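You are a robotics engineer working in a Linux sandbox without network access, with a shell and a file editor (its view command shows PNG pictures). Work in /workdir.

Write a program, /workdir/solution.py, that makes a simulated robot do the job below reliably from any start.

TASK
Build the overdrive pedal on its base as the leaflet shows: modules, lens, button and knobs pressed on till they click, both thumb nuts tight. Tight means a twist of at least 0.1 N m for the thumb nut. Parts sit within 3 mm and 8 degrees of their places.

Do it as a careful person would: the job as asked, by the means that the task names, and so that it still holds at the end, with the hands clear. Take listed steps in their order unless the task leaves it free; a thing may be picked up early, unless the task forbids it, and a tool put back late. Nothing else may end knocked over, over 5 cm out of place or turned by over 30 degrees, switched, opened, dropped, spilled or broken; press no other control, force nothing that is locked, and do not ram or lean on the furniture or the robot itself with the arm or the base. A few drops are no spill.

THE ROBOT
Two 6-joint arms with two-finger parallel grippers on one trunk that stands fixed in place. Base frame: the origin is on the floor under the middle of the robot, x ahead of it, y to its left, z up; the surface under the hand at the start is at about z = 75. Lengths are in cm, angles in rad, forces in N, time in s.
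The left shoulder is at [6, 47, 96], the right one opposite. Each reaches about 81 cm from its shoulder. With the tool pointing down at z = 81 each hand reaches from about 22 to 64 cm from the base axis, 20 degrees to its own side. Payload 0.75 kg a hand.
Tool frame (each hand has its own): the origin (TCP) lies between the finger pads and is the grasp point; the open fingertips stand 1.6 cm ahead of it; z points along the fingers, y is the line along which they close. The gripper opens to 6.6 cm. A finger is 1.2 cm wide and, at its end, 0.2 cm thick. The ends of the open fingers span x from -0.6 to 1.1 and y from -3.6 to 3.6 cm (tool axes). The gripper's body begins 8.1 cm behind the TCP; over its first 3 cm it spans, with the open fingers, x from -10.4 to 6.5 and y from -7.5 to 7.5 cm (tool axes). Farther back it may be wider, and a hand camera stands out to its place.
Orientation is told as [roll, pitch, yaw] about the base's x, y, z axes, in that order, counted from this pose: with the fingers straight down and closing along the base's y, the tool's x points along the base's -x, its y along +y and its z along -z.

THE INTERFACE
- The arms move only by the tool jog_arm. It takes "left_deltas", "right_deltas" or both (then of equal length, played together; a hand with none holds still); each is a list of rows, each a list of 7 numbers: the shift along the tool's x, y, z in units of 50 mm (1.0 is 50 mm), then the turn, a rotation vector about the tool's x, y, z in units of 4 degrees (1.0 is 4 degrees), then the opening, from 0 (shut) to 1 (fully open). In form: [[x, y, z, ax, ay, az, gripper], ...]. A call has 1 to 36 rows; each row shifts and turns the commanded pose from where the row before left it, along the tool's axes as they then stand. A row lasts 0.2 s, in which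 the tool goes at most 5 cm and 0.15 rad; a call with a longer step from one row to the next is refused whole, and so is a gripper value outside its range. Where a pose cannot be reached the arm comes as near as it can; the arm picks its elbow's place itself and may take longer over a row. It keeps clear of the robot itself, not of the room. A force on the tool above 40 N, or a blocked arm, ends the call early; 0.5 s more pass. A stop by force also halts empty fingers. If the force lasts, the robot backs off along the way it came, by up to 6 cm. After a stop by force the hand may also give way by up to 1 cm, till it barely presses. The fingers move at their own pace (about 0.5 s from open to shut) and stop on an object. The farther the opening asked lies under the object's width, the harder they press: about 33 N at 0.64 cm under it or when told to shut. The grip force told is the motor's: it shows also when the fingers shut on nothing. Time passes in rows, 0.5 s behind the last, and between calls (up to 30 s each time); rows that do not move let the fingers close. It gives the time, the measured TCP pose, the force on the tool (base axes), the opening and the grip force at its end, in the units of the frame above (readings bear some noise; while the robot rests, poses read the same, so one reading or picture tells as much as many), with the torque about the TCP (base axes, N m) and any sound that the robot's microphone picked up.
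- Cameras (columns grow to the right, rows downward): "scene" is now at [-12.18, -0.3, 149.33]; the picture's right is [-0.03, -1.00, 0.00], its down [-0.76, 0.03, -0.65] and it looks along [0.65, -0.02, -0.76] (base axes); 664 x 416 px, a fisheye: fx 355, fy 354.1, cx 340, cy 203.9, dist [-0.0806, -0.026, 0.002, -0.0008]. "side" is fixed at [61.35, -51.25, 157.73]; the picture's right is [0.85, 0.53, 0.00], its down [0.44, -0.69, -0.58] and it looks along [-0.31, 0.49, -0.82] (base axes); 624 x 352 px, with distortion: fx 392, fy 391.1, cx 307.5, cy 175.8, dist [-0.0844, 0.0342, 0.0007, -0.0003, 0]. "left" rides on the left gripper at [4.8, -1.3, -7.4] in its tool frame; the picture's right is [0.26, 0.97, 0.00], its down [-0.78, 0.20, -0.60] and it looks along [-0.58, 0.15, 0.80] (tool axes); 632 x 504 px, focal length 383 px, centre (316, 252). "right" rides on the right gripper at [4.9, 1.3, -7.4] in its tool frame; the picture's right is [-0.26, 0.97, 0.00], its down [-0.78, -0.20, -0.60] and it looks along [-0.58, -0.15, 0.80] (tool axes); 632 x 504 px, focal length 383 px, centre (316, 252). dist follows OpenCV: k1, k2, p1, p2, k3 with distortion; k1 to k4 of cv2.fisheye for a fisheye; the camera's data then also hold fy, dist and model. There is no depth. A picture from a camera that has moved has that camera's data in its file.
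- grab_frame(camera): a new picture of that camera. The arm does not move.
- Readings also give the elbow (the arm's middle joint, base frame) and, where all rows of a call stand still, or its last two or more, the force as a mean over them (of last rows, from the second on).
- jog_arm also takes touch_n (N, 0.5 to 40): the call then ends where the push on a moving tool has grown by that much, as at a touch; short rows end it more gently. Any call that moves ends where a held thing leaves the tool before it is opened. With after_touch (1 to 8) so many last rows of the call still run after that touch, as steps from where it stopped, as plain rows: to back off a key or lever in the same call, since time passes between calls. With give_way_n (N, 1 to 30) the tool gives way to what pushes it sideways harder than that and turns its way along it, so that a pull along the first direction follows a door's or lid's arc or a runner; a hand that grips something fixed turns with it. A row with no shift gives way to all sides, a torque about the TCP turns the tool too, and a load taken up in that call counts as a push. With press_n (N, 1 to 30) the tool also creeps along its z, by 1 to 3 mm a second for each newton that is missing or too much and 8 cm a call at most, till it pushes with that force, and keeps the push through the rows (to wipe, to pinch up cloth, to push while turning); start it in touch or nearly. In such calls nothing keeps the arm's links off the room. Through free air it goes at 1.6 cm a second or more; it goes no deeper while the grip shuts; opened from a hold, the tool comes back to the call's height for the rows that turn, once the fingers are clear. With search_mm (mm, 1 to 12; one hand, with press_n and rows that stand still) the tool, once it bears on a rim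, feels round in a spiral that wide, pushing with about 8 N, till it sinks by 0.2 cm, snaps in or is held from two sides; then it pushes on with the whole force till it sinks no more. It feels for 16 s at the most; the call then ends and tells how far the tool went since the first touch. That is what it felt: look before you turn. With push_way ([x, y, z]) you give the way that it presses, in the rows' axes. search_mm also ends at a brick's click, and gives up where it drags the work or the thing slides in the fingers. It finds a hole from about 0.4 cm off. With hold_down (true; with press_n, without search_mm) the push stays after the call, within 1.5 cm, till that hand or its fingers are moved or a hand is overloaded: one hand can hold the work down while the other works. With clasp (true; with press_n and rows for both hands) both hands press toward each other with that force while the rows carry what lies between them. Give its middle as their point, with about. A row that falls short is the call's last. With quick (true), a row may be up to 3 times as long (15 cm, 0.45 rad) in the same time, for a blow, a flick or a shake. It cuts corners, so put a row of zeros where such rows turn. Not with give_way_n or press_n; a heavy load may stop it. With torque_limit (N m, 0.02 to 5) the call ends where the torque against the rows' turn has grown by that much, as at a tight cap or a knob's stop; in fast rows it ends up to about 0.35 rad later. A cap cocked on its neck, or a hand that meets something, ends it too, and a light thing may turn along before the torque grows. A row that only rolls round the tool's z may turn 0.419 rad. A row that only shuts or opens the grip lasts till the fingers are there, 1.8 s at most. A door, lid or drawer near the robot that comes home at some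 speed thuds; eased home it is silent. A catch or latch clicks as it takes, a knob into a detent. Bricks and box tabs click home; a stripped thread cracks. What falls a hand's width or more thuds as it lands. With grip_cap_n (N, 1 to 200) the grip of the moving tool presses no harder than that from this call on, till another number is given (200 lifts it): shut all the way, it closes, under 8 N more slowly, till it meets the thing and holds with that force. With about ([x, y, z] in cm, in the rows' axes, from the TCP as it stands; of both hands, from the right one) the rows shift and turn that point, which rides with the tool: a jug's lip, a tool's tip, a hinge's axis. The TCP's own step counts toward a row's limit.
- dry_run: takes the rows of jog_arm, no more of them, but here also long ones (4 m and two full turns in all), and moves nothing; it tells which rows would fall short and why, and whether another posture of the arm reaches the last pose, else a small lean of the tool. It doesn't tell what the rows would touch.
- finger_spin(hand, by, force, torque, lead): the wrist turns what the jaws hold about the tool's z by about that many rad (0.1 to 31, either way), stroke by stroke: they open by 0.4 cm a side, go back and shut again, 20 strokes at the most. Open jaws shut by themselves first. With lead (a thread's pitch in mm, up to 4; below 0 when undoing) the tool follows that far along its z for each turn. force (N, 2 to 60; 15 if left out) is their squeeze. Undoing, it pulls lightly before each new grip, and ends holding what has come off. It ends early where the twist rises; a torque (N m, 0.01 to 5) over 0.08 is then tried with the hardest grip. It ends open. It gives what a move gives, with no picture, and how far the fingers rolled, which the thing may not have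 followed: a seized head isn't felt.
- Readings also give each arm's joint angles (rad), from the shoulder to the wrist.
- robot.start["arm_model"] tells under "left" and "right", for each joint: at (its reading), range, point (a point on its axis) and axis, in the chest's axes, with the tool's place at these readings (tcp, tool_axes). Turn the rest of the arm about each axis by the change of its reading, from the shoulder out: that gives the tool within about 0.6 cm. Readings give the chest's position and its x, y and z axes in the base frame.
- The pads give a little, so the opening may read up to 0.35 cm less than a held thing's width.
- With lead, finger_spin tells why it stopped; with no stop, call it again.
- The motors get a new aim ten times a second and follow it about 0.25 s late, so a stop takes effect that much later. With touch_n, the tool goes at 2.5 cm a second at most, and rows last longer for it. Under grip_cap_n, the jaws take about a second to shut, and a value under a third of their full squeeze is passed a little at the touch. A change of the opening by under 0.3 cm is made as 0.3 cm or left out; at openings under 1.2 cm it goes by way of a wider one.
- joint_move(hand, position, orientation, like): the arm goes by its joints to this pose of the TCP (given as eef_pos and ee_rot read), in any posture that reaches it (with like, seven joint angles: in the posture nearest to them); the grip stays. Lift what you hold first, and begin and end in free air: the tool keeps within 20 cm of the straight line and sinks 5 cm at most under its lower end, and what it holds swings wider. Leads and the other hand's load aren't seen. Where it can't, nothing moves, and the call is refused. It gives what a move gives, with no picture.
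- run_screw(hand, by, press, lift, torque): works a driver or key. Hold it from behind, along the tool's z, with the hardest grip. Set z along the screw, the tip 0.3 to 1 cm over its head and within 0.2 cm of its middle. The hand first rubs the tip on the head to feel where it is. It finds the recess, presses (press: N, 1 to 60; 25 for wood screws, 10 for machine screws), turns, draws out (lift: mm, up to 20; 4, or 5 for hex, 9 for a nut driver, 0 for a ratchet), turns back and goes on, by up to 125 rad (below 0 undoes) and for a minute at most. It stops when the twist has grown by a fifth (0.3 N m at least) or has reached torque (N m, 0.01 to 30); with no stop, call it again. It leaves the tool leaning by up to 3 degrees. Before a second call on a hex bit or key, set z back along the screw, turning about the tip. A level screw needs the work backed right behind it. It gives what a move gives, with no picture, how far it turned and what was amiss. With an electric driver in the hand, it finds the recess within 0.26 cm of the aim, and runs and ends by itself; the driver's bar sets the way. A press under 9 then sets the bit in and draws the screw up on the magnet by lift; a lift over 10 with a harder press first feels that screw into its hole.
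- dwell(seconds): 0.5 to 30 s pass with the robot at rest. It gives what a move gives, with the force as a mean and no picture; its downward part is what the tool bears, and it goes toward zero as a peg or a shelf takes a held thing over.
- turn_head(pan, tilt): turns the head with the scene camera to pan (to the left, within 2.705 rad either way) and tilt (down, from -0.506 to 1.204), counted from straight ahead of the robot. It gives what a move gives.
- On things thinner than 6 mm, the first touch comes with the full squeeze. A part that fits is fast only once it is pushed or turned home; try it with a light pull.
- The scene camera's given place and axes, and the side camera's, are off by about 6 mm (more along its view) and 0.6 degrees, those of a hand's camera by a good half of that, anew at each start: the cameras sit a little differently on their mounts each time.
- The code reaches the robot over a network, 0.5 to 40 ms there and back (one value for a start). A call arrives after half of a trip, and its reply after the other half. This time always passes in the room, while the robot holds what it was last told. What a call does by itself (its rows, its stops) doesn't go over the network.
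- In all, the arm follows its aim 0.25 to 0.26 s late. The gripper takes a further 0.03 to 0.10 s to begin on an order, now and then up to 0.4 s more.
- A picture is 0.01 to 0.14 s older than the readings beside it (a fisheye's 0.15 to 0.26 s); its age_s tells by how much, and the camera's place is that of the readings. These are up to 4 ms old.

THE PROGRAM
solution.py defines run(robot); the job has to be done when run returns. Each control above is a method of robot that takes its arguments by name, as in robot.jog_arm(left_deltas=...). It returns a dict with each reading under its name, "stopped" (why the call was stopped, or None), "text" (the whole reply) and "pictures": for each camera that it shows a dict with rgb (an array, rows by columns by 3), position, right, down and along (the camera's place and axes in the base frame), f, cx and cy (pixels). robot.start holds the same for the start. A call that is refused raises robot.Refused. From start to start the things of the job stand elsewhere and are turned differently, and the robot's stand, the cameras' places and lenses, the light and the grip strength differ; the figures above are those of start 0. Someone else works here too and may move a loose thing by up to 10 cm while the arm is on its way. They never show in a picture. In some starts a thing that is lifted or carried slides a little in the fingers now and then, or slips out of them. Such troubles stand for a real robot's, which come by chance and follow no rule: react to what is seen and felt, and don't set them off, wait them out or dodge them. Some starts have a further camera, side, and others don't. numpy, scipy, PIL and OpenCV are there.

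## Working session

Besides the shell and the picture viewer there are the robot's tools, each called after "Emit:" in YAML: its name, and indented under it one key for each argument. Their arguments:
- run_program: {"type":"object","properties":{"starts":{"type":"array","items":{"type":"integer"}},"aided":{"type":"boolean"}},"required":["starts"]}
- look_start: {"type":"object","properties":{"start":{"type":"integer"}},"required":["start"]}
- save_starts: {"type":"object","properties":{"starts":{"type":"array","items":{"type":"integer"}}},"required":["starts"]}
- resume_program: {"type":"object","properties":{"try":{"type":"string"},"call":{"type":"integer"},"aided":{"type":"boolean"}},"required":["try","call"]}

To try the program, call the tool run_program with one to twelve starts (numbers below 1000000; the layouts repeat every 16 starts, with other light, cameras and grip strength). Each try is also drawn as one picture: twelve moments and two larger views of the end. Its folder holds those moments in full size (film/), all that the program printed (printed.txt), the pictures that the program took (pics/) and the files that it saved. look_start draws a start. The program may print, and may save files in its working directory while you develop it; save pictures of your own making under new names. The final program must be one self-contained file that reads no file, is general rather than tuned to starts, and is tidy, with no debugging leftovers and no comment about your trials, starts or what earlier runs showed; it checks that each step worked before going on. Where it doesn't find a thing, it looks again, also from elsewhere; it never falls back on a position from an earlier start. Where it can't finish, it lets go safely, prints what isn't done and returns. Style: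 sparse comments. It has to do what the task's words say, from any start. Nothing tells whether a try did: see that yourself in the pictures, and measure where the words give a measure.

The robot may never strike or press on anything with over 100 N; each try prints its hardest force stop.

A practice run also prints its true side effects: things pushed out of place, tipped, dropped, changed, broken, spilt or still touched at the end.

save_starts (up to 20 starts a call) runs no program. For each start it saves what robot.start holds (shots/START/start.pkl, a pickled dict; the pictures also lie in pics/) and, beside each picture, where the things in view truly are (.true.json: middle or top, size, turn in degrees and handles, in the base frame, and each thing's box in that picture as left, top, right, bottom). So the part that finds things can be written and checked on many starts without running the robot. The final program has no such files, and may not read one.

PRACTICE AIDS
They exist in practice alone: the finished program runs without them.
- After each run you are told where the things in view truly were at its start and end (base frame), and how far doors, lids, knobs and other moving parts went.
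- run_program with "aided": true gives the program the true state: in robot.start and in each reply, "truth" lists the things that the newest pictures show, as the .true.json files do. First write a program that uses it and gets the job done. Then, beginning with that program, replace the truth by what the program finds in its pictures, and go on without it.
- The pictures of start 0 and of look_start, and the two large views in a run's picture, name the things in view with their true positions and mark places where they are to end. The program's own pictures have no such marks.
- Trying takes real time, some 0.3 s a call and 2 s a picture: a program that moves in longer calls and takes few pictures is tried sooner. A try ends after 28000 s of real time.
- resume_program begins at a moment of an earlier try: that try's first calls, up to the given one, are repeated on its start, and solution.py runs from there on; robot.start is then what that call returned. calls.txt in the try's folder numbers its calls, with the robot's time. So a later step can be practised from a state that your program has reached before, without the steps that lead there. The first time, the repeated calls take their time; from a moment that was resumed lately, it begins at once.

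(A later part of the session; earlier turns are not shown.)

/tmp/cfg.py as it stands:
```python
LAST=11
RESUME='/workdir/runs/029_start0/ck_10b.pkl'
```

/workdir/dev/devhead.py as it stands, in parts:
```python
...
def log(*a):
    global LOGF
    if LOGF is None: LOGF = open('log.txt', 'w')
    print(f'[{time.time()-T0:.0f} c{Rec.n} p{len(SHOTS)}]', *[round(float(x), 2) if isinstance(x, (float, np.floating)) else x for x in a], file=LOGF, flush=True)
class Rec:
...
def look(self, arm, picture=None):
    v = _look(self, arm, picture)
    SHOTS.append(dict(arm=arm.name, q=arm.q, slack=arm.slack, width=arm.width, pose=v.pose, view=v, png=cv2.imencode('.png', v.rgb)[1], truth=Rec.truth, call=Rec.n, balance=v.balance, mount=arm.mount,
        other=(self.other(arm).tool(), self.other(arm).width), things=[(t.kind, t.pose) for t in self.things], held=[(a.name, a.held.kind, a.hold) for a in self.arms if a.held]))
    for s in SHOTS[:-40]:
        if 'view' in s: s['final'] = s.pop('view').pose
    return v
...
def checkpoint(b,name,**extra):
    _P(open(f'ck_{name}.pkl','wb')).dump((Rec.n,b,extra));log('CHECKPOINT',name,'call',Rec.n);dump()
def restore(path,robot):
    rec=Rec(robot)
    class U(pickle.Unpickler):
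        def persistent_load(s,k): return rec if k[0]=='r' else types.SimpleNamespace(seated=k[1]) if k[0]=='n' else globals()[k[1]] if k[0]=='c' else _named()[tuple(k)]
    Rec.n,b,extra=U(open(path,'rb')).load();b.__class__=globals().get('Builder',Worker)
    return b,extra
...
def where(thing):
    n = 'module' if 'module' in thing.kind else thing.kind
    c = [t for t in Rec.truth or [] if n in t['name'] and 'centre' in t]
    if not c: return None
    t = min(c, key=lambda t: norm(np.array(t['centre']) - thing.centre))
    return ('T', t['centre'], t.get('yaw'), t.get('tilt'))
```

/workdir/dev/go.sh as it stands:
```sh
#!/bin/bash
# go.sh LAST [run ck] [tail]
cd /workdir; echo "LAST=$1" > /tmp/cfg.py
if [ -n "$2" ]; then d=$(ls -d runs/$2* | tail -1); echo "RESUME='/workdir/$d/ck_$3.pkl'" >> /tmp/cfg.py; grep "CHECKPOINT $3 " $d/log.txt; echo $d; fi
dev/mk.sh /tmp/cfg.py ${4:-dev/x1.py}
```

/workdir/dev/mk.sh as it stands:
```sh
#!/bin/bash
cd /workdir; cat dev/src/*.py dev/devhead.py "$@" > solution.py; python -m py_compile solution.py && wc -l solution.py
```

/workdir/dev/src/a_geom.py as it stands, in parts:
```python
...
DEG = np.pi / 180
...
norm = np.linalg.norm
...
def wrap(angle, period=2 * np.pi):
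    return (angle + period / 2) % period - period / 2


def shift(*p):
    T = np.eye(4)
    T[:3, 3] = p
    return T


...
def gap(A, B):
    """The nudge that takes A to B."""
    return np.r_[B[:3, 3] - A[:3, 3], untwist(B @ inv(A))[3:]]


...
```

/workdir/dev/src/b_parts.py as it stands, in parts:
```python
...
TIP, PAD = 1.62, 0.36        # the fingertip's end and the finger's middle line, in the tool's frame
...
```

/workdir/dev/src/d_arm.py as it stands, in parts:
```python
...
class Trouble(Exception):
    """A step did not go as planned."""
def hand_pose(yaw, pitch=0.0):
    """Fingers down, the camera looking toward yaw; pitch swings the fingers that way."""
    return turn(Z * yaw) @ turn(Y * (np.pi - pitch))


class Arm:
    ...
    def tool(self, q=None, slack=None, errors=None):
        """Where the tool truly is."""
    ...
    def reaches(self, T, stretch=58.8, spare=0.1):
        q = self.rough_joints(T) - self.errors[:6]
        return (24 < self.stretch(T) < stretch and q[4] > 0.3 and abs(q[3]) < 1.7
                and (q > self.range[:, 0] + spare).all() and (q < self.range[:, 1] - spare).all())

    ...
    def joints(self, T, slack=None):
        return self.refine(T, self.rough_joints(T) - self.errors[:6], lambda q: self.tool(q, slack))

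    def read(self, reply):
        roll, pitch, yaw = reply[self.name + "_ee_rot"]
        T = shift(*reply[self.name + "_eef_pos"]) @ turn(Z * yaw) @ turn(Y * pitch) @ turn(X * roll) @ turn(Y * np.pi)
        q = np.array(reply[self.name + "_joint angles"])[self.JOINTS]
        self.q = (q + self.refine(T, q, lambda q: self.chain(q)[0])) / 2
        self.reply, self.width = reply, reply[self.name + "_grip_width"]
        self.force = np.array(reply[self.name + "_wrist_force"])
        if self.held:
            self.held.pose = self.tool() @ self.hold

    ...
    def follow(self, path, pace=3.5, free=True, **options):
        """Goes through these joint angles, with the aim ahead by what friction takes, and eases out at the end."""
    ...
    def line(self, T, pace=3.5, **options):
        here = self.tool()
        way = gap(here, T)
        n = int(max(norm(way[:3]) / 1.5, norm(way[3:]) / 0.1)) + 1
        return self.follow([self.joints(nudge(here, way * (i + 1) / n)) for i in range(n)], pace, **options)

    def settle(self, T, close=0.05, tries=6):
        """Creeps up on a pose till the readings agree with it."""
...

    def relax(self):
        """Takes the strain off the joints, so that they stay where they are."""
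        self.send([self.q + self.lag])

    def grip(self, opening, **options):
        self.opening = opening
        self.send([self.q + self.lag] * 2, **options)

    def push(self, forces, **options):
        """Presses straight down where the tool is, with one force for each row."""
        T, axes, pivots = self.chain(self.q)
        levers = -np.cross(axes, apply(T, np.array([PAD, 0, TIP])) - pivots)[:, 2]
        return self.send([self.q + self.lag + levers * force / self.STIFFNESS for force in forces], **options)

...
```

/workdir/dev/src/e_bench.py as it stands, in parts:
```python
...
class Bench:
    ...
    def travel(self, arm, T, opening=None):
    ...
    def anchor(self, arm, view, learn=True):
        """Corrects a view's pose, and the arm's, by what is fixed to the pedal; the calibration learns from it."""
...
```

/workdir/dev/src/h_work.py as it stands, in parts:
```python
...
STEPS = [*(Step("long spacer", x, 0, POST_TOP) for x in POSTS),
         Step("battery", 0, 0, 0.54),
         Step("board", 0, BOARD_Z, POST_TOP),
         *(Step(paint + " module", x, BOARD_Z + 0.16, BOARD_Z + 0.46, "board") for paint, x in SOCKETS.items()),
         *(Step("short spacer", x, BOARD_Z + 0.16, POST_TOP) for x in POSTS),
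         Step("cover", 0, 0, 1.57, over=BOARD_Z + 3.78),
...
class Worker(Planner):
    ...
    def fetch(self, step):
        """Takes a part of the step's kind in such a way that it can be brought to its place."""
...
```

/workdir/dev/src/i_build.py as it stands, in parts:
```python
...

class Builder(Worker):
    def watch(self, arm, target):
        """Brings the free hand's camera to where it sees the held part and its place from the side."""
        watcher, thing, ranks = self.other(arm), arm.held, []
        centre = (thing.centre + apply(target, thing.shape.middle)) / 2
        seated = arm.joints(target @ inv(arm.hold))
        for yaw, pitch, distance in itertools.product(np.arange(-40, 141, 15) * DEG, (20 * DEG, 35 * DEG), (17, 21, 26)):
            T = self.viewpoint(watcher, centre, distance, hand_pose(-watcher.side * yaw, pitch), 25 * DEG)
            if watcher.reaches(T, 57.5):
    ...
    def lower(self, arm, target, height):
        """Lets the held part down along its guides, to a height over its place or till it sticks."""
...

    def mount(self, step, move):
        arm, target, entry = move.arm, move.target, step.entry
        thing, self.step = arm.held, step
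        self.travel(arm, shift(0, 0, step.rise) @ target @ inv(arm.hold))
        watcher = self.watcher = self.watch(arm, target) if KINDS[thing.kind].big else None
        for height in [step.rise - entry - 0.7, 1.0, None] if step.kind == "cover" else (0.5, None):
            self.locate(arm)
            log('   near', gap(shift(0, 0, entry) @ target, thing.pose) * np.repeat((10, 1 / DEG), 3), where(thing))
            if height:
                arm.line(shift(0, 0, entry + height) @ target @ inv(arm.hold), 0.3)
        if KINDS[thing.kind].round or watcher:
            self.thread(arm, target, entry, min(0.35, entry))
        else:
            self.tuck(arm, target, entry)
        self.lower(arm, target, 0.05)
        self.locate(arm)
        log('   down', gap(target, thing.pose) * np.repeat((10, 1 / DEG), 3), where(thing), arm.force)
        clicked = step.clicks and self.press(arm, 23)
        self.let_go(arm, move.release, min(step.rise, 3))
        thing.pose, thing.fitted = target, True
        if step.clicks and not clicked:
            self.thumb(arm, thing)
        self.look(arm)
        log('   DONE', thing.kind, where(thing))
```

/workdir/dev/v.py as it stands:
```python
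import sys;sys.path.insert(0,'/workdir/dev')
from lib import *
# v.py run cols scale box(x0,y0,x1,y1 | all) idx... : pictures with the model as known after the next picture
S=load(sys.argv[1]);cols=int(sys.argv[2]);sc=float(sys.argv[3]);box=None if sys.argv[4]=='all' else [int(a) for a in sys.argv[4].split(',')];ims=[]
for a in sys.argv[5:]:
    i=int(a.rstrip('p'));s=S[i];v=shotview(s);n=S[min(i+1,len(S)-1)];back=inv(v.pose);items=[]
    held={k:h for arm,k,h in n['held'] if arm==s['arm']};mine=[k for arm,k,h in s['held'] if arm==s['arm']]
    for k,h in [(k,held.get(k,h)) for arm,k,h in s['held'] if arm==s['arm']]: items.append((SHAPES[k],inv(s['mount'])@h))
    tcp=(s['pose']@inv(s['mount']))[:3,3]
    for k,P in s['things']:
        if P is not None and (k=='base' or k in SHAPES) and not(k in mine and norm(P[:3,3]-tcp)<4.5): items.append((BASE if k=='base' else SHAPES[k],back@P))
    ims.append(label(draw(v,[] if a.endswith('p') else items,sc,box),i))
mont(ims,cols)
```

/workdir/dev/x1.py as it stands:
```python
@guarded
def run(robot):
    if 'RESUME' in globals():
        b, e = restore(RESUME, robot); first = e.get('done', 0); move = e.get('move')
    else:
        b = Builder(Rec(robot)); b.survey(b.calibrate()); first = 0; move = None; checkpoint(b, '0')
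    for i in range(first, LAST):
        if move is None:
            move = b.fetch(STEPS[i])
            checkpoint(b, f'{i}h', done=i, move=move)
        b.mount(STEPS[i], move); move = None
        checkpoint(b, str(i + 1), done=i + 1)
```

```bash
cd /workdir; W=1200 dev/L 030
```

```text
/workdir/runs/030_start0
[3 c674 p1] push 3 [-0.52 -0.49 6.64 -0.04 0.22 -0.09] [([42.7, 14.5, 81.7], -91.0, 1)] [ 1. -1. -0.4] [0.04, 0.01, -0.02] 1.57
[7 c676 p2] push 6 [-0.53 -0.52 5.63 -0.1 0.16 -0.1 ] [([42.7, 14.5, 81.6], -91.0, 1)] [1.3 0.3 0.3] [0.01, -0.05, 0.0] 1.57
[11 c678 p3] push 9 [-0.62 -0.35 4.37 -0.08 0.18 -0.1 ] [([42.7, 14.5, 81.5], -91.0, 0)] [ 1.8 -1.4 3.8] [-0.07, -0.02, -0.04] 1.57
[14 c680 p4] relax [-0.29 -0.06 4.47 -0.12 0.14 -0.05] [([42.7, 14.5, 81.5], -91.0, 0)] [ 1.1 -0.1 -2.1] [0.09, 0.06, -0.04] 1.57
[16 c682 p5] open [-0.38 -0.31 4.46 -0.2 0.21 -0.02] [([42.7, 14.5, 81.5], -91.0, 0)] [ 1.9 -1.1 -1.4] [0.02, 0.03, 0.02] 2.58
[16 c682 p5] axis [-0.01 0.02 -0.03] [ 0. -0. 1.] [0.34 0.01 1.34]
[18 c685 p6] centred [-2.83 2.16 3.31 -1. -0.39 -0.6 ] [([42.7, 14.5, 81.5], -91.0, 0)] [-0.6 0.2 1. ] [0.02, 0.06, 0.01] 2.58
[18 c685 p6] CHECKPOINT 10d call 685
[71 c686 p6] < finger_spin {'hand': 'left', 'by': 6.28, 'force': 15, 'torque': 0.12, 'lead': 0.8} None fingers rolled: 6.283 / strokes: 4
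[71 c687 p7] spin [-3.48 0.21 5.36 0.12 0.31 0.96] [([42.7, 14.5, 81.4], -81.0, 0)] [-1. 0.8 1.1] [-0.04, 0.0, 0.01] 2.67
[71 c687 p7] clock: 1003.1 / left_eef_pos: [42.48, 14.33, 83.06] / left_ee_rot: [-0.052, 0.009, -0.648] / left_wrist_force: [-1.0, 0.8, 1.1] / left_mean force: [-0.91, 0.98, -0.37] / left_ft_torque: [-0.04, 0.0, 0.01] / left_grip_width: 2.67 / left_grasp_force: 0.1 / left_joint angles: [0.709, 0.628, 0.0, 1.419, 0.059, 1.101, 0.035] / left_elbow: [23.02, 32.4, 116.8] / right_eef_pos: [31.68, -39.77, 97.0] / right_ee_rot: [0.014, -0.075, 0.281] / right_wrist_force: [0.4, -0.6, 0.3] / right_mean force: [0.2, 0.15, -0.05] / right_ft_torque: [0.02, -0.02, 0.03] / right_grip_width: 2.88 / right_grasp_force: 0.0 / right_joint angles: [0.264, -0.302, 0.0, 2.196, 0.017, 1.175, -0.026] / right_elbow: [2.91, -47.8, 126.4] / chest position: [0.02, -0.0, 95.99] / chest axes: [[1.0, 0.0, 0.0], [0.0, 1.0, 0.0], [0.0, 0.0, 1.0]] / head pan, tilt: [-0.035, 0.867] / stops so far: 1, the hardest at 40 N / fingers rolled: 6.283 / strokes: 4 ['stopped', 'text', 'clock', 'left_eef_pos', 'left_ee_rot', 'left_wrist_force', 'left_mean force', 'left_ft_torque', 'left_grip_width', 'left_grasp_force', 'left_joint angles', 'left_elbow', 'right_eef_pos', 'right_ee_rot', 'right_wrist_force', 'right_mean force',
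[124 c688 p7] < finger_spin {'hand': 'left', 'by': 6.28, 'force': 15, 'torque': 0.12, 'lead': 0.8} None fingers rolled: 6.283 / strokes: 4
[124 c689 p8] spin [-3.25 1.28 3.89 0.24 0.37 2.42] [([42.7, 14.5, 81.3], -78.0, 0)] [-1.2 1.6 -1.5] [0.01, -0.02, -0.03] 2.58
[181 c690 p8] < finger_spin {'hand': 'left', 'by': 6.28, 'force': 15, 'torque': 0.12, 'lead': 0.8} None fingers rolled: 6.283 / strokes: 4
[182 c691 p9] spin [-3.29 2.64 -0.98 0.14 0.26 3.37] [([42.8, 14.5, 81.2], -78.0, 0)] [ 0.2 -0.2 -0.6] [-0.03, -0.02, -0.02] 2.56
[263 c692 p9] < finger_spin {'hand': 'left', 'by': 6.28, 'force': 15, 'torque': 0.12, 'lead': 0.8} None fingers rolled: 6.283 / strokes: 4
[263 c693 p10] spin [-4.76 5.67 -3.75 -0.05 0.04 4.51] [([42.7, 14.5, 81.2], -76.0, 0)] [ 0.5 -0.1 0.2] [0.0, -0.07, 0.02] 2.56
[263 c693 p10] CHECKPOINT 10e call 693
```

```bash
cd /workdir
cat > dev/x5.py <<'E'
def nutinfo():
    return [(t['centre'], t.get('yaw'), t.get('tilt')) for t in Rec.truth or [] if 'nut' in t['name'] and t['centre'][2] > 79]
def roll(arm, angle, pace, **options):
    n = int(abs(angle) / pace) + 1
    rows = [[0, 0, 0, 0, 0, float(angle / n / (4 * DEG)), float(arm.opening / 6.6)]] * n
    arm.read(arm.robot.jog_arm(**{arm.name + "_deltas": rows}, **options))
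    arm.aim = arm.q.copy() if arm.reply["stopped"] else arm.aim - arm.side * angle * np.eye(6)[5]
    return bool(arm.reply["stopped"])
@guarded
def run(robot):
    b, e = restore(RESUME, robot)
    step = STEPS[10]; move = e['move']
    arm, target, entry = move.arm, move.target, step.entry
    def show(tag, pic=True):
        if pic: b.look(arm)
        log(tag, (arm.tool()[:3, 3] - target[:3, 3]) * 10, round(arm.q[5], 3), round(arm.aim[5], 3), nutinfo(), arm.force, arm.reply[arm.name + '_ft_torque'], arm.width, arm.reply['clock'])
    log(arm.range, arm.axes[5], arm.flange[:3, 2])
    T = shift(*target[:2, 3], target[2, 3] + 0.3) @ hand_pose(-0.8) @ shift(0, 0, -1.2)
    arm.line(shift(0, 0, 0.5) @ arm.tool(), 0.5)
    arm.settle(T, 0.06, 4); show('centred')
    for k in range(5):
        roll(arm, arm.side * arm.q[5] - 2.2, 0.4); show('back', False)
        arm.grip(0); show('shut', False)
        stopped = roll(arm, 4.4, 0.25, torque_limit=0.08); show('turned')
        if stopped: break
        arm.grip(2.5)
    checkpoint(b, '10f', done=10, move=move)
    arm.grip(2.5); roll(arm, arm.side * arm.q[5] - 1.0, 0.4); arm.grip(0); show('regrip')
    for k in range(12):
        roll(arm, 0.1, 0.05); show('more', k % 2)
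        if abs(arm.reply[arm.name + '_ft_torque'][2]) > 0.6: break
    arm.grip(2.5); show('open')
E
dev/go.sh 11 030 10e dev/x5.py
```

```text
[263 c693 p10] CHECKPOINT 10e call 693
runs/030_start0
1914 solution.py
```

Emit:
resume_program:
  try: "030_start0"
  call: 693
  aided: true

```text
start 0: the program ran to its end; ended at 1136 s after 44 calls; force stops 0; side effects: none; picture: runs/031_start0/film.png
truly, at the start (base frame, cm): block battery middle [35.0, -25.1, 76.7], turned -85.0 degrees; long spacer middle [34.1, 17.0, 76.8], turned 104.0 degrees; long spacer middle [40.4, 36.5, 76.8], turned 125.0 degrees; pedal circuit board middle [52.0, 5.0, 78.8], turned -90.0 degrees; short spacer middle [37.0, 15.4, 76.7], turned -59.0 degrees; short spacer middle [46.1, 34.3, 76.7], turned -54.0 degrees; pedal cover middle [51.8, 30.5, 78.2], turned -90.0 degrees; tone module middle [53.4, -18.2, 76.5], turned 93.0 degrees; tone module middle [53.8, -21.0, 76.6], turned -96.0 degrees; tone module middle [44.3, -25.2, 76.5], turned 1.0 degrees; thumb nut middle [44.2, -15.0, 76.5], turned -47.0 degrees; thumb nut middle [53.7, -14.7, 76.5], turned 18.0 degrees; lamp lens middle [42.5, -19.2, 76.4], turned -23.0 degrees; foot button middle [44.3, -31.6, 76.5], turned 173.0 degrees; pedal knob middle [49.5, -10.4, 76.8], turned 159.0 degrees; pedal knob middle [48.5, -15.8, 76.8], turned 88.0 degrees
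truly, at the end (base frame, cm): pedal circuit board middle [42.7, 5.0, 80.2], turned -90.0 degrees; pedal cover middle [42.7, 5.1, 78.7], turned -91.0 degrees; thumb nut middle [42.8, 14.6, 81.0], turned -122.0 degrees; thumb nut middle [53.7, -14.7, 76.5], turned 18.0 degrees; lamp lens middle [42.5, -19.2, 76.4], turned -23.0 degrees; foot button middle [44.3, -31.6, 76.5], turned 173.0 degrees; pedal knob middle [49.5, -10.4, 76.8], turned 159.0 degrees; pedal knob middle [48.5, -15.8, 76.8], turned 88.0 degrees; pedal knob middle [53.5, -24.9, 76.8], turned 104.0 degrees; pedal base middle [42.7, 5.1, 78.7], turned -90.0 degrees; pedal kit board middle [44.2, 5.0, 75.9], turned -90.0 degrees; pedal leaflet middle [66.3, 6.1, 89.3], turned -86.0 degrees; letter middle [46.8, -50.0, 75.2], turned -178.0 degrees; letter middle [46.8, -50.0, 75.1], turned 180.0 degrees; adding machine total key middle [57.9, -27.9, 78.1], slid to -0.0 (shut 0.0, open 0.3); adding machine plus key middle [60.6, -30.7, 78.7], slid to -0.0 (shut 0.0, open 0.3)
truly, parts that move: adding machine total key slides from 0 (shut) to 3 (open) mm: -0 at the start, -0 to -0 on the way, -0 at the end; adding machine plus key slides from 0 (shut) to 3 (open) mm: -0 at the start, -0 to -0 on the way, -0 at the end
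150 s
```

```bash
cd /workdir; W=260 dev/L 031
```

```text
/workdir/runs/031_start0
[0 c693 p0] [[-3.05 3.05]
 [-1.82 1.22]
 [ 0.03 3.11]
 [-3.05 3.05]
 [-1.83 2.2 ]
 [-3.05 3.05]] [ 0.01 -0.02 1. ] [-0.01 0.02 -1. ]
[7 c699 p1] centred [ 1.29 1.21 16.64] -0.0 0.0 [([42.7, 14.6, 81.2], -76.0, 0)] [ 1.3 -1.1 -1.1] [0.01, 0.01, -0.03] 2.56 1092.2
[8 c700 p1] back [ 0.97 -0.03 17.04] 2.19 2.21 [([42.7, 14.6, 81.2], -76.0, 0)] [ 2.2 -2.7 -0.8] [0.02, 0.04, -0.04] 2.56 1094.0
[11 c701 p1] shut [ 0.87 -0.03 16.94] 2.2 2.19 [([42.7, 14.6, 81.2], -76.0, 0)] [-0.7 1.3 0.8] [-0.05, 0.01, 0.03] 1.58 1094.9
[26 c703 p2] turned [-0.19 -0.44 16.22] -2.19 -2.21 [([42.7, 14.5, 81.1], 32.0, 0)] [-1. -0.5 -0.5] [-0.12, 0.02, 0.03] 1.57 1099.0
[29 c705 p2] back [ 1.1 -1.33 16.13] 2.19 2.21 [([42.7, 14.5, 81.1], 32.0, 0)] [ 1.5 -0.9 -0.4] [0.02, 0.02, 0.0] 2.46 1102.8
[31 c706 p2] shut [ 0.7 -0.99 16.62] 2.2 2.2 [([42.7, 14.6, 81.1], 32.0, 0)] [ 1.6 -0.7 -0.2] [0.01, 0.12, 0.0] 1.57 1103.7
[48 c708 p3] turned [ 1.2 -0.61 16.21] -2.2 -2.2 [([42.8, 14.5, 81.1], 141.0, 0)] [ 1.1 -0.1 -1.3] [-0.11, 0.0, 0.03] 1.57 1108.6
[51 c710 p3] back [ 1.93 -2.09 16.35] 2.19 2.21 [([42.8, 14.5, 81.0], 141.0, 0)] [ 1.5 -2. 0.3] [0.02, -0.01, 0.01] 2.58 1112.5
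[54 c711 p3] shut [ 1.14 -2.72 16.35] 2.19 2.19 [([42.8, 14.5, 81.1], 143.0, 0)] [-2.1 0.5 -0.5] [-0.04, 0.01, 0.03] 1.55 1113.4
[70 c712 p3] < jog_arm {'torque_limit': 0.08} stopped in row 18 (left hand): the torque grew by the amount asked; the commanded pose is now the measured one stopped in row 18 (left hand): the torque grew by the amount asked; the commanded pose is now the mea
[71 c713 p4] turned [ 1.93 -0.2 15.86] -2.07 -2.07 [([42.7, 14.5, 81.0], -94.0, 0)] [ 0.8 -0.2 -0.4] [0.04, 0.09, -0.13] 1.52 1117.8
[71 c713 p4] CHECKPOINT 10f call 713
[78 c717 p5] regrip [ 1.2 -0.28 16.04] 1.0 0.99 [([42.7, 14.6, 81.0], -94.0, 0)] [ 1.2 0.4 -0.6] [-0.08, -0.14, 0.04] 1.54 1121.8
[83 c718 p5] more [ 0.85 -0.25 16.02] 0.91 0.89 [([42.7, 14.6, 81.0], -100.0, 0)] [0.5 0.1 0.6] [0.05, -0.16, 0.17] 1.54 1122.9
[89 c720 p6] more [ 0.67 -0.53 16.02] 0.81 0.79 [([42.7, 14.6, 81.0], -105.0, 0)] [ 0.4 -0.4 0.8] [-0.14, 0.03, 0.22] 1.54 1124.0
[96 c721 p6] more [ 0.72 -0.92 16.32] 0.71 0.69 [([42.7, 14.6, 81.0], -110.0, 0)] [ 1.7 -1.9 0.4] [-0.09, -0.1, 0.14] 1.54 1125.3
[102 c723 p7] more [ 0.46 -0.67 16.1 ] 0.62 0.59 [([42.6, 14.6, 81.0], -115.0, 0)] [-0.9 -0.9 0.4] [-0.07, -0.1, 0.26] 1.54 1126.4
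[108 c724 p7] more [ 0.92 -0.97 16.04] 0.52 0.49 [([42.7, 14.6, 81.0], -120.0, 0)] [ 0.8 -0.4 0.9] [0.03, 0.01, 0.32] 1.54 1127.5
[114 c726 p8] more [ 0.6 -0.81 16.03] 0.42 0.39 [([42.7, 14.6, 81.0], -121.0, 0)] [ 0.5 -1.3 0.3] [-0.04, -0.02, 0.31] 1.57 1128.6
[120 c727 p8] more [ 0.52 -0.74 16.02] 0.31 0.29 [([42.7, 14.6, 81.0], -121.0, 0)] [ 1.2 -1.4 0.4] [0.03, 0.01, 0.24] 1.58 1129.8
[125 c729 p9] more [ 0.51 -0.71 16.02] 0.21 0.19 [([42.7, 14.6, 81.0], -121.0, 0)] [ 1.3 -1.7 0.8] [0.03, 0.02, 0.18] 1.58 1130.9
[130 c730 p9] more [ 0.54 -0.74 16.02] 0.11 0.09 [([42.7, 14.6, 81.0], -122.0, 0)] [ 0.1 -0.4 -0.4] [-0.01, -0.04, 0.14] 1.57 1132.2
[135 c732 p10] more [ 0.26 -0.84 16.01] 0.01 -0.01 [([42.7, 14.6, 81.0], -121.0, 0)] [ 0.6 -0.1 0.4] [0.01, 0.06, 0.09] 1.54 1133.3
[141 c733 p10] more [-0.23 -0.29 16.07] -0.09 -0.11 [([42.7, 14.6, 81.0], -122.0, 0)] [-1.6 2. -0.1] [-0.02, -0.04, 0.23] 1.52 1134.4
[147 c735 p11] more [-0.26 0.05 16.07] -0.19 -0.21 [([42.7, 14.6, 81.0], -122.0, 0)] [ 0.1 0.2 -0.1] [-0.06, 0.01, 0.32] 1.54 1135.5
[150 c737 p12] open [-0.74 0.2 16.03] -0.19 -0.19 [([42.8, 14.6, 81.0], -122.0, 0)] [-0.2 0.9 0.2] [-0.01, -0.03, -0.03] 2.53 1136.5
```

```bash
cd /workdir
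python - <<'E'
p='dev/src/d_arm.py';s=open(p).read()
s=s.replace('''    def relax(self):''','''    def roll(self, angle, pace, **options):
        """Turns the last joint alone; tells whether it was stopped."""
        n = int(abs(angle) / pace) + 1
        rows = [[0, 0, 0, 0, 0, float(angle / n / (4 * DEG)), float(self.opening / 6.6)]] * n
        self.read(self.robot.jog_arm(**{self.name + "_deltas": rows}, **options))
        self.aim = self.q.copy() if self.reply["stopped"] else self.aim - self.side * angle * np.eye(6)[5]
        return bool(self.reply["stopped"])

    def relax(self):''')
s=s.replace('''        self.force = np.array(reply[self.name + "_wrist_force"])
''','''        self.force, self.torque = np.array(reply[self.name + "_wrist_force"]), np.array(reply[self.name + "_ft_torque"])
''')
open(p,'w').write(s)
p='dev/src/i_build.py';s=open(p).read()
s=s.replace('''    def mount(self, step, move):''','''    def stance(self, arm, target):
        """The hand's pose round a nut as a function of its turn, and how far it can turn each way."""
        out, best = np.arctan2(*(target[:3, 3] - arm.shoulder)[1::-1]), (0, None, 0)
        for pitch in PITCHES_NUT:
            def pose(angle, height=0.0, pitch=pitch):
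                return (shift(*target[:3, 3] + Z * (height + 0.45 * np.sin(pitch))) @ hand_pose(out - angle, pitch)
                        @ shift(-PAD * (0.3 if pitch == 0 else 1), 0, 0.3 - TIP))

            span = 0
            while span < 2.5 and all(arm.reaches(pose(a, 0.5), 58.5 if pitch else 59.2) for a in (span + 0.1, -span - 0.1)):
                span += 0.1
            best = max(best, (span, pose, pitch), key=lambda stance: stance[0])
            if span > 0.95:
                break
        if best[0] < 0.3:
            raise Trouble("a nut is out of reach")
        return best

    def screw(self, arm, thing, target):
        """Runs a nut down its post, stroke by stroke, till it is tight."""
        span, pose, pitch = self.stance(arm, target)
        log('   stance', span, pitch / DEG)

        def swing(first, last, height, pace, **options):
            if pitch:
                return arm.follow([arm.joints(pose(a, height)) for a in np.linspace(first, last, 12)[1:]], 4 * pace, False, **options)
            return arm.roll(last - first, pace, **options)

        self.travel(arm, pose(0, 2), 2.6)
        self.anchor(arm, self.look(arm), False)
        angle, turned, snug = 0, 0, False
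        while turned < 10 * 2 * np.pi:
            height, reach = max(0.55 - 0.013 * turned, 0.05) * (not snug), min(span, 0.3) if snug else span
            if not turned:
                arm.line(pose(0, height), 0.5)
            swing(angle, -reach, height, 0.4)
            arm.settle(pose(-reach, height), 0.12, 3)
            start = arm.tool()
            arm.grip(0)
            if not -0.3 < arm.width - 1.67 < 0.15:
                raise Trouble("a nut was not caught")
            if not pitch:
                arm.push([4, 7])
            stopped = swing(-reach, reach, height - 0.2, 0.04 if snug else 0.25, torque_limit=0.18 if snug else 0.09)
            angle = -reach + (wrap(-gap(start, arm.tool())[5] - reach) + reach if stopped else 2 * reach)
            turned += angle + reach
            log('   stroke', turned, stopped, snug, gap(pose(-reach, height), start)[:3] * 10, gap(pose(angle, height), arm.tool())[:3] * 10, arm.force, arm.torque, (arm.aim - arm.q)[5] * 1e3, arm.width, where(thing))
            tight = snug and (stopped or arm.torque[2] > 0.17)
            arm.grip(2.6)
            if tight:
                return
            snug = stopped
        raise Trouble("a nut did not get tight")

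    def mount(self, step, move):''')
s=s.replace('''        self.lower(arm, target, 0.05)
''','''        self.lower(arm, target, 0.55 if thing.kind == "nut" else 0.05)
''')
s=s.replace('''        if step.clicks and not clicked:''','''        if thing.kind == "nut":
            checkpoint(self, 'nut', done=STEPS.index(step))
            self.screw(arm, thing, target)
            arm.line(shift(0, 0, 2.5) @ arm.tool(), 1.0)
        if step.clicks and not clicked:''')
s=s.replace('''class Builder(Worker):''','''PITCHES_NUT = np.array([0, 15, 20, 25, 30, 35, 40]) * DEG


class Builder(Worker):''')
open(p,'w').write(s)
E
cat > dev/x5.py <<'E'
PITCHES_NUT = PITCHES_NUT[3:]
@guarded
def run(robot):
    b, e = restore(RESUME, robot)
    arm = e['move'].arm
    arm.grip(2.6); arm.line(shift(0, 0, 3) @ arm.tool(), 1.0)
    t = min((t for t in b.things if t.kind == 'nut'), key=lambda t: norm(t.centre - arm.tool()[:3, 3]))
    t.pose, t.fitted = e['move'].target, True
    for i in range(11, LAST):
        move = b.fetch(STEPS[i])
        checkpoint(b, f'{i}h', done=i, move=move)
        b.mount(STEPS[i], move); move = None
        checkpoint(b, str(i + 1), done=i + 1)
E
dev/go.sh 14 031 10f dev/x5.py
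```

```text
[71 c713 p4] CHECKPOINT 10f call 713
runs/031_start0
1964 solution.py
```

Emit:
resume_program:
  try: "031_start0"
  call: 713
  aided: true

```text
start 0: the program ran to its end; ended at 1638 s after 240 calls; force stops 0; side effects: none; picture: runs/032_start0/film.png
truly, at the start (base frame, cm): block battery middle [35.0, -25.1, 76.7], turned -85.0 degrees; long spacer middle [34.1, 17.0, 76.8], turned 104.0 degrees; long spacer middle [40.4, 36.5, 76.8], turned 125.0 degrees; pedal circuit board middle [52.0, 5.0, 78.8], turned -90.0 degrees; short spacer middle [37.0, 15.4, 76.7], turned -59.0 degrees; short spacer middle [46.1, 34.3, 76.7], turned -54.0 degrees; pedal cover middle [51.8, 30.5, 78.2], turned -90.0 degrees; tone module middle [53.4, -18.2, 76.5], turned 93.0 degrees; tone module middle [53.8, -21.0, 76.6], turned -96.0 degrees; tone module middle [44.3, -25.2, 76.5], turned 1.0 degrees; thumb nut middle [44.2, -15.0, 76.5], turned -47.0 degrees; thumb nut middle [53.7, -14.7, 76.5], turned 18.0 degrees; lamp lens middle [42.5, -19.2, 76.4], turned -23.0 degrees; foot button middle [44.3, -31.6, 76.5], turned 173.0 degrees; pedal knob middle [49.5, -10.4, 76.8], turned 159.0 degrees; pedal knob middle [48.5, -15.8, 76.8], turned 88.0 degrees
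truly, at the end (base frame, cm): pedal circuit board middle [42.8, 5.1, 80.2], turned -90.0 degrees; pedal cover middle [42.8, 5.1, 78.7], turned -90.0 degrees; thumb nut middle [42.8, 14.6, 81.0], turned -94.0 degrees; thumb nut middle [42.8, -4.4, 81.0], turned 8.0 degrees; lamp lens middle [42.7, 0.7, 80.9], turned -12.0 degrees; foot button middle [42.8, -1.3, 81.9], turned -161.0 degrees; pedal knob middle [49.5, -10.3, 76.8], turned 159.0 degrees; pedal knob middle [48.5, -15.7, 76.8], turned 88.0 degrees; pedal knob middle [53.5, -24.8, 76.8], turned 104.0 degrees; pedal base middle [42.8, 5.1, 78.7], turned -90.0 degrees; pedal kit board middle [44.3, 5.1, 75.9], turned -90.0 degrees; pedal leaflet middle [66.3, 6.1, 89.3], turned -86.0 degrees; adding machine one key middle [60.6, -22.3, 78.7], slid to -0.0 (shut 0.0, open 0.3); adding machine zero key middle [57.9, -25.1, 78.1], slid to -0.0 (shut 0.0, open 0.3); adding machine four key middle [63.3, -22.3, 79.3], slid to -0.0 (shut 0.0, open 0.3); adding machine two key middle [60.6, -25.1, 78.7], slid to -0.0 (shut 0.0, open 0.3)
truly, parts that move: adding machine total key slides from 0 (shut) to 3 (open) mm: -0 at the start, -0 to -0 on the way, -0 at the end; adding machine plus key slides from 0 (shut) to 3 (open) mm: -0 at the start, -0 to -0 on the way, -0 at the end; adding machine zero key slides from 0 (shut) to 3 (open) mm: -0 at the start, -0 to -0 on the way, -0 at the end; adding machine three key slides from 0 (shut) to 3 (open) mm: -0 at the start, -0 to -0 on the way, -0 at the end; adding machine one key slides from 0 (shut) to 3 (open) mm: -0 at the start, -0 to -0 on the way, -0 at the end; adding machine four key slides from 0 (shut) to 3 (open) mm: -0 at the start, -0 to -0 on the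 way, -0 at the end; adding machine two key slides from 0 (shut) to 3 (open) mm: -0 at the start, -0 to -0 on the way, -0 at the end; adding machine five key slides from 0 (shut) to 3 (open) mm: -0 at the start, -0 to -0 on the way, -0 at the end
1136 s
```

```bash
cd /workdir; W=215 dev/L 032 | grep -v "stopped in row\|sight\|gauge\|at grip\|gripped"
```

```text
/workdir/runs/032_start0
[4 c715 p0] move nut right final 0.69 (53.0,-14.8) yaw -0 pitch 15 st 52.8 -> (42.1,-4.5) yaw 45 pitch 15 st 50.9 w 1.67 open 2.9 hold [0.4 0. 1.41]
[21 c726 p3] CHECKPOINT 11h call 726
[26 c728 p4] locate [0.77 0.86 0.78 0.79 0.5 ] [ 58. 59. 40. 133. 6.] moved [ 0.09 -0.66 0.95] hold [ 0.12 0.05 -0.25 0.05 -0.15 -0.01]
[26 c728 p4] near [-1.52 0.54 13.27 0.24 -0.12 0.25] ('T', [42.5, -4.4, 83.5], 64.0, 1)
[28 c730 p5] locate [0.76 0.87 0.78 0.79 0.03] [ 58. 45. 43. 126. 1.] moved [-0.21 0.15 0.34] hold [ 0.01 -0. -0.01 0. -0.04 -0. ]
[28 c730 p5] near [ 0.36 -1.07 6.34 0.08 -0.1 0.25] ('T', [42.7, -4.6, 82.8], 64.0, 1)
[32 c733 p6] locate [0.76 0.83 0.83 0.77 0.03] [ 58. 38. 42. 127. 1.] moved [ 0.53 -0.13 0.08] hold [-0. 0.01 -0.03 0. -0.04 -0. ]
[32 c733 p6] above [ 0.72 0.42 0.26 0.13 -0.39 -0.09] ('T', [42.8, -4.4, 82.5], 63.0, 1) [ -0.92 -12.71 -2.67 -2.85 -4.81 7.53] [ 6.25 12.92 5.59 2.48 1.85 4.45]
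[40 c735 p7] locate [0.75 0.87 0.83 0.8 0. ] [ 58. 37. 42. 123. 0.] moved [-0.35 0.42 0.09] hold [ 0.01 -0. -0.02 -0. -0.03 -0. ]
[40 c735 p7] PECK [0. 0.] [ 0.66 1.42 0.76 0.27 -0.31 -0. ] ('T', [42.8, -4.3, 82.3], 63.0, 1) [-1.5 -0.9 6.1]
[45 c738 p8] locate [0.74 0.87 0.8 0.8 0. ] [ 58. 36. 44. 123. 0.] moved [ 0.32 -0.02 0.18] hold [ 0.01 -0. -0.01 0. -0.04 -0. ]
[45 c738 p8] above [ 0.43 -0.82 -0.92 0.01 -0.05 -0.1 ] ('T', [42.8, -4.5, 82.4], 63.0, 0) [ -0.83 -12.76 -3.16 -2.55 -4.18 7.22] [ 6.23 12.93 5.45 2.39 2.04 4.36]
[52 c740 p9] locate [0.73 0.84 0.82 0.83 0. ] [ 58. 29. 47. 125. 0.] moved [-0.22 -0.15 -0.08] hold [ 0. -0.02 0.03 0. -0.03 -0. ]
[52 c740 p9] PECK [0. 0.] [-0.67 0.33 -3.11 -0.08 0.14 0.12] ('T', [42.6, -4.4, 81.9], 64.0, 0) [0.6 0.6 1. ]
[58 c741 p9] lower [-0.59 -0.54 5.09 -0.24 0.09 0.05] [-2.7 -1. 2.7]
[59 c742 p10] locate [0.73 0.85 0.84 0.87 0. ] [ 58. 26. 46. 117. 0.] moved [0.35 0.4 0.14] hold [-0.11 -0.01 0.01 0. -0.04 -0. ]
[59 c742 p10] down [-0.24 -0.14 5.23 -0.14 0.03 0.03] ('T', [42.7, -4.5, 81.5], 63.0, 0) [-2.7 -1. 2.7]
[63 c744 p10] CHECKPOINT nut call 744
[63 c744 p10] stance 1.7 25.0
[113 c753 p11] stroke 3.4 False False [ 1.04 0.92 -0.7 ] [ 0.35 -0.25 -0.87] [-4.9 -4.9 2.5] [-0.11 0.07 0.05] 13.34 1.57 ('T', [42.7, -4.5, 81.4], -130.0, 0)
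[165 c758 p11] stroke 6.8 False False [0.09 0.58 0.21] [ 1.27 -0.83 -0.38] [-2.9 -5. 2.5] [-0.03 0.06 0.03] 15.31 1.57 ('T', [42.7, -4.5, 81.4], 33.0, 0)
[227 c765 p11] stroke 10.2 False False [-0.74 -1.12 0.43] [ 1.56 -1.22 0.33] [-4.6 -6.9 3.5] [ 0.04 -0.07 0.09] 17.83 1.54 ('T', [42.7, -4.5, 81.3], -158.0, 0)
[276 c771 p11] stroke 13.6 False False [0.72 0.14 1.23] [ 1.5 -0.15 1.09] [-5.1 -6.9 4.3] [ 0.05 -0.05 0.05] 16.14 1.58 ('T', [42.8, -4.5, 81.3], 8.0, 0)
[321 c778 p11] stroke 17.0 False False [1.39 2.03 1.67] [ 1.22 -1.14 1.04] [-4.8 -5.7 3.1] [ 0.05 -0.07 0.06] 13.16 1.54 ('T', [42.7, -4.5, 81.3], 170.0, 0)
[373 c782 p11] stroke 20.4 False False [0.67 0.69 0.99] [ 0.74 -0.26 0.4 ] [-3.9 -5.3 2.7] [-0.08 0.06 0.03] 15.23 1.57 ('T', [42.7, -4.5, 81.2], -21.0, 0)
[431 c788 p11] stroke 23.8 False False [ 0.21 -0.13 1.82] [ 0.87 -0.27 1.92] [-3. -4.2 2.7] [-0.18 0.14 0.07] 18.55 1.57 ('T', [42.7, -4.5, 81.2], 141.0, 0)
[491 c795 p11] stroke 27.2 False False [1.48 1.28 2.95] [1.42 0.4 2.46] [-4.1 -5.2 4.2] [-0.15 0.14 0.06] 19.17 1.54 ('T', [42.8, -4.5, 81.1], -48.0, 0)
[543 c801 p11] stroke 30.6 False False [ 0.04 -0.43 1.17] [ 1.74 -0.3 0.75] [-4.6 -5.9 4.1] [-0.13 0.01 0.07] 19.73 1.58 ('T', [42.8, -4.5, 81.1], 119.0, 0)
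[609 c808 p11] stroke 34.0 False False [1.17 0.85 4.1 ] [1.88 0.37 3.82] [-5.7 -9.1 5.8] [-0.03 -0.05 0.03] 27.14 1.54 ('T', [42.8, -4.4, 81.0], -79.0, 0)
[663 c815 p11] stroke 37.4 False False [0.59 1.21 0.12] [ 1.42 -1.02 -0.2 ] [-4.8 -6.3 2. ] [ 0.05 -0.07 0.05] 15.93 1.55 ('T', [42.7, -4.5, 81.0], 91.0, 0)
[702 c822 p11] stroke 38.31 True False [1.64 2.01 4.45] [-0.63 0.07 5.06] [-0.4 -0.6 0.1] [ 0.06 -0.08 -0.16] 0.0 1.57 ('T', [42.6, -4.5, 81.0], 36.0, 1)
[750 c829 p11] stroke 38.91 False True [1.7 1.31 4.9 ] [3.57 1.57 4.88] [-0.5 -2.4 3.2] [0. 0.01 0.11] 25.45 1.58 ('T', [42.7, -4.5, 81.0], 13.0, 0)
[766 c836 p11] stroke 38.94 True False [1.05 2.39 3.83] [0.76 0.86 4.54] [-2.9 -1.9 -2.9] [ 0.03 -0.04 -0.14] 0.0 1.57 ('T', [42.8, -4.4, 81.0], 13.0, 0)
[807 c843 p11] stroke 39.54 False True [-1.44 -0.2 1.95] [ 0.49 -0.17 1.19] [-2. -3.7 2.9] [-0.06 -0.08 0.13] 40.58 1.58 ('T', [42.8, -4.4, 81.0], 12.0, 0)
[822 c849 p11] stroke 39.56 True False [ 0.94 0.36 -0.32] [ 1.41 -0.19 0.15] [-3.1 -1.2 -0.6] [ 0.06 -0.07 -0.12] 0.0 1.57 ('T', [42.7, -4.5, 81.0], 12.0, 0)
[864 c856 p11] stroke 40.16 False True [-0.55 -0.71 1.02] [ 0.76 -0.38 0.68] [-2.1 -3.9 3. ] [0.04 0. 0.15] 35.06 1.58 ('T', [42.7, -4.4, 81.0], 11.0, 0)
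[880 c863 p11] stroke 40.17 True False [1.55 0.65 0.15] [ 1.81 -0.33 0.13] [-3.8 -2.5 0.7] [ 0.04 -0.07 -0.1 ] 0.0 1.57 ('T', [42.7, -4.4, 81.0], 10.0, 0)
[919 c870 p11] stroke 40.77 False True [ 0.13 -1.06 0.76] [ 0.92 -0.05 0.78] [-3.4 -5.6 4.4] [-0.21 -0.01 0.17] 36.78 1.57 ('T', [42.8, -4.4, 81.0], 9.0, 0)
[931 c874 p11] stroke 40.79 True False [ 0.23 0.27 -1.1 ] [ 0.57 0.54 -0.69] [-3.3 -1.3 0. ] [ 0.07 -0.03 -0.09] 0.0 1.55 ('T', [42.7, -4.4, 81.0], 9.0, 0)
[967 c880 p11] stroke 41.26 True True [ 0.32 -0.74 0.07] [ 0.54 -0.93 0.06] [-0.5 -0.9 3.5] [-0.11 -0.04 -0.07] 0.0 1.54 ('T', [42.7, -4.4, 81.0], 8.0, 0)
[970 c883 p12] DONE nut ('T', [42.7, -4.4, 81.0], 8.0, 0)
[970 c883 p12] CHECKPOINT 12 call 883
[971 c883 p12] move button right final 0.17 (43.7,-31.6) yaw 16 pitch 7 st 38.2 -> (42.2,-1.3) yaw 45 pitch 7 st 56.2 w 2.3 open 3.5 hold [0.36 0. 1.3 ]
[995 c897 p15] CHECKPOINT 12h call 897
[1001 c899 p16] locate [0.72 0.77 0.79 0.75 0.78] [ 77. 29. 15. 33. 106.] moved [0.23 0.01 0.19] hold [-0.02 0.06 0. 0.08 -0.11 -0.01]
[1001 c899 p16] near [ 2.12 -1.22 9.67 -1.01 -0.61 -0.5 ] ('T', [42.9, -1.5, 83.6], -160.0, 2)
[1003 c901 p17] locate [0.71 0.51 0.81 0.77 0.78] [77. 11. 16. 30. 93.] moved [-0.07 -0.03 0.1 ] hold [ 0.01 -0.01 -0.01 0.01 -0.05 -0. ]
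[1003 c901 p17] near [ 2.69 -3.24 2.75 -0.59 -0.25 -0.54] ('T', [43.0, -1.7, 82.9], -160.0, 2)
[1007 c904 p18] locate [0.72 0.32 0.79 0.74 0.8 ] [ 77. 5. 16. 35. 117.] moved [-0.96 -0.17 -0.66] hold [ 0.04 0.01 -0.04 0.01 -0.02 -0. ]
[1007 c904 p18] above [ 0.8 -1.56 -0.5 -0.48 -0.22 -0.35] ('T', [42.8, -1.5, 83.0], -160.0, 2) [ -0.15 -7.63 5.16 -10.98 -4.75 13.87] [ 5.66 14.92 8.8 3.2 2.9 4.8 ]
[1017 c906 p19] locate [0.74 0. 0.8 0.85 0.86] [ 77. 0. 17. 24. 115.] moved [0.07 0.31 0.75] hold [ 0.02 -0.01 -0.04 0.01 -0.02 -0. ]
[1017 c906 p19] PECK [0. 0.] [-0.14 -0.72 -5.06 -0.06 -0.12 -0.18] ('T', [42.7, -1.4, 82.2], -159.0, 2) [-0.5 2.3 0.7]
[1022 c907 p19] lower [ 0.28 -0.23 0.4 -0.18 -0.04 -0.18] [-3.6 -3.1 1.2]
[1023 c908 p20] locate [0.75 0. 0.66 0.85 0.92] [ 77. 0. 7. 24. 117.] moved [-0.09 -0.16 -0.21] hold [-0.01 -0.01 -0. 0.01 -0.01 -0. ]
[1023 c908 p20] down [ 0.19 -0.4 0.19 -0.19 -0.05 -0.14] ('T', [42.8, -1.4, 82.0], -159.0, 2) [-3.6 -3.1 1.2]
[1027 c909 p20] push 6.39 [ 0.05 0.23 -0.55 -0.06 -0.28 -0.18] [0.6 2.1 7.4] False
[1032 c910 p20] push 12.78 [ 0.08 0.17 -1.18 -0.24 -0.49 -0.37] [-0.5 1. 15.2] False
[1037 c911 p20] push 17.33 [-0.38 0.38 -1.44 -0.19 -0.64 -0.54] [-1.1 1.2 20.9] False
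[1041 c912 p20] < jog_arm {} None heard: snap
[1041 c912 p20] push 19.16 [-0.54 0.63 -2.29 -0.39 -1.05 -0.76] [ 1. 0.8 21.3] False
[1047 c916 p21] DONE button ('T', [42.7, -1.4, 81.9], -161.0, 0)
[1047 c916 p21] CHECKPOINT 13 call 916
[1047 c916 p21] move lens right final 0.88 (41.7,-19.2) yaw 48 pitch 15 st 40.2 -> (42.1,1.7) yaw 75 pitch 15 st 56.2 w 1.2 open 2.4 hold [0.36 0. 1.42]
[1057 c924 p24] CHECKPOINT 13h call 924
[1064 c926 p25] locate [0.73 0.85 0. 0. 0. ] [28. 85. 0. 0. 0.] moved [ 0.63 2.4 -1.79] hold [-0.27 -0.15 0.47 -0.02 0.27 0.01]
[1064 c926 p25] near [-1.17 2.47 8.37 -0.7 -0.15 0.18] ('T', [42.5, 1.8, 82.6], 4.0, 0)
[1067 c928 p26] locate [0.75 0.72 0. 0. 0. ] [28. 77. 0. 0. 0.] moved [-0.45 1.19 1.34] hold [-0.01 0. 0.06 -0.01 0.05 0. ]
[1067 c928 p26] near [-0.85 0.23 3.44 -0.48 -0.16 -0.02] ('T', [42.6, 1.4, 82.0], 3.0, 0)
[1071 c931 p27] locate [0.76 0.91 0. 0. 0. ] [27. 69. 0. 0. 0.] moved [ 0.08 -0.75 -0.66] hold [-0. -0.02 0.04 -0. 0.06 0. ]
[1071 c931 p27] above [ 0.58 -0.12 -2.05 -0.37 -0.25 -0.03] ('T', [42.7, 1.5, 81.8], 3.0, 0) [-1.03 -8.09 4.45 -6.58 -3.89 10.41] [ 5.88 14.94 7.05 3.2 1.72 4.8 ]
[1078 c933 p28] locate [0.78 0.92 0. 0. 0. ] [27. 60. 0. 0. 0.] moved [0.38 0.18 0.26] hold [-0.01 -0.02 0.04 0. 0.07 -0. ]
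[1078 c933 p28] PECK [0. 0.] [ 0.57 0.43 -1.94 -0.02 -0.25 -0.3 ] ('T', [42.7, 1.5, 81.5], 3.0, 1) [-1.5 -1.6 7.2]
[1084 c934 p28] lower [ 1.11 0.8 3.68 0.27 -0.23 -0.31] [-1.1 -3. 5.1]
[1084 c935 p29] locate [0.74 0.93 0. 0. 0. ] [27. 62. 0. 0. 0.] moved [-0.21 0.03 -0.02] hold [-0.03 -0.01 0.04 0. 0.07 -0. ]
[1084 c935 p29] down [ 0.9 0.83 3.66 0.19 -0.19 -0.31] ('T', [42.7, 1.5, 81.5], 3.0, 1) [-1.1 -3. 5.1]
[1088 c936 p29] push 6.39 [ 0.05 -0.45 -0.28 -0.27 0.08 0.11] [-0.8 -0.1 8.9] False
[1092 c937 p29] push 12.78 [-0.09 -0.08 -0.08 -0.47 -0.07 0.24] [-2.2 -1.4 15.7] False
[1097 c938 p29] push 17.05 [-0.17 0.23 0.25 -0.69 -0.16 0.31] [ 0.3 0.3 21.1] False
[1102 c939 p29] push 18.76 [-0.2 -0.03 -0.49 -0.9 -0.28 0.2 ] [-0.9 -1.4 21.8] False
[1119 c947 p29] push 9.72 [-0.09 -0.74 -0.41 -0.29 0.16 0.05] [-0.4 -0.3 10.3] False
[1123 c948 p29] push 19.44 [ 0.03 -0.26 -0.52 -0.4 -0.11 0.1 ] [ 1.3 3. 24.6] False
[1126 c949 p29] push 25.56 [ 0.12 -0.36 -0.68 -0.68 -0.44 0.2 ] [-1.1 0.8 31.6] False
[1130 c950 p29] push 28.35 [-0.04 0.18 -0.81 -0.69 -0.56 0.24] [-0.1 2.1 38.4] False
[1136 c953 p30] DONE lens ('T', [42.7, 0.7, 80.9], -12.0, 88)
[1136 c953 p30] CHECKPOINT 14 call 953
```

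```bash
cd /workdir; python dev/v.py 032 3 0.9 all 15 20 24 25 27 29 2>&1 | tail -3
```

```text
(no output)
```

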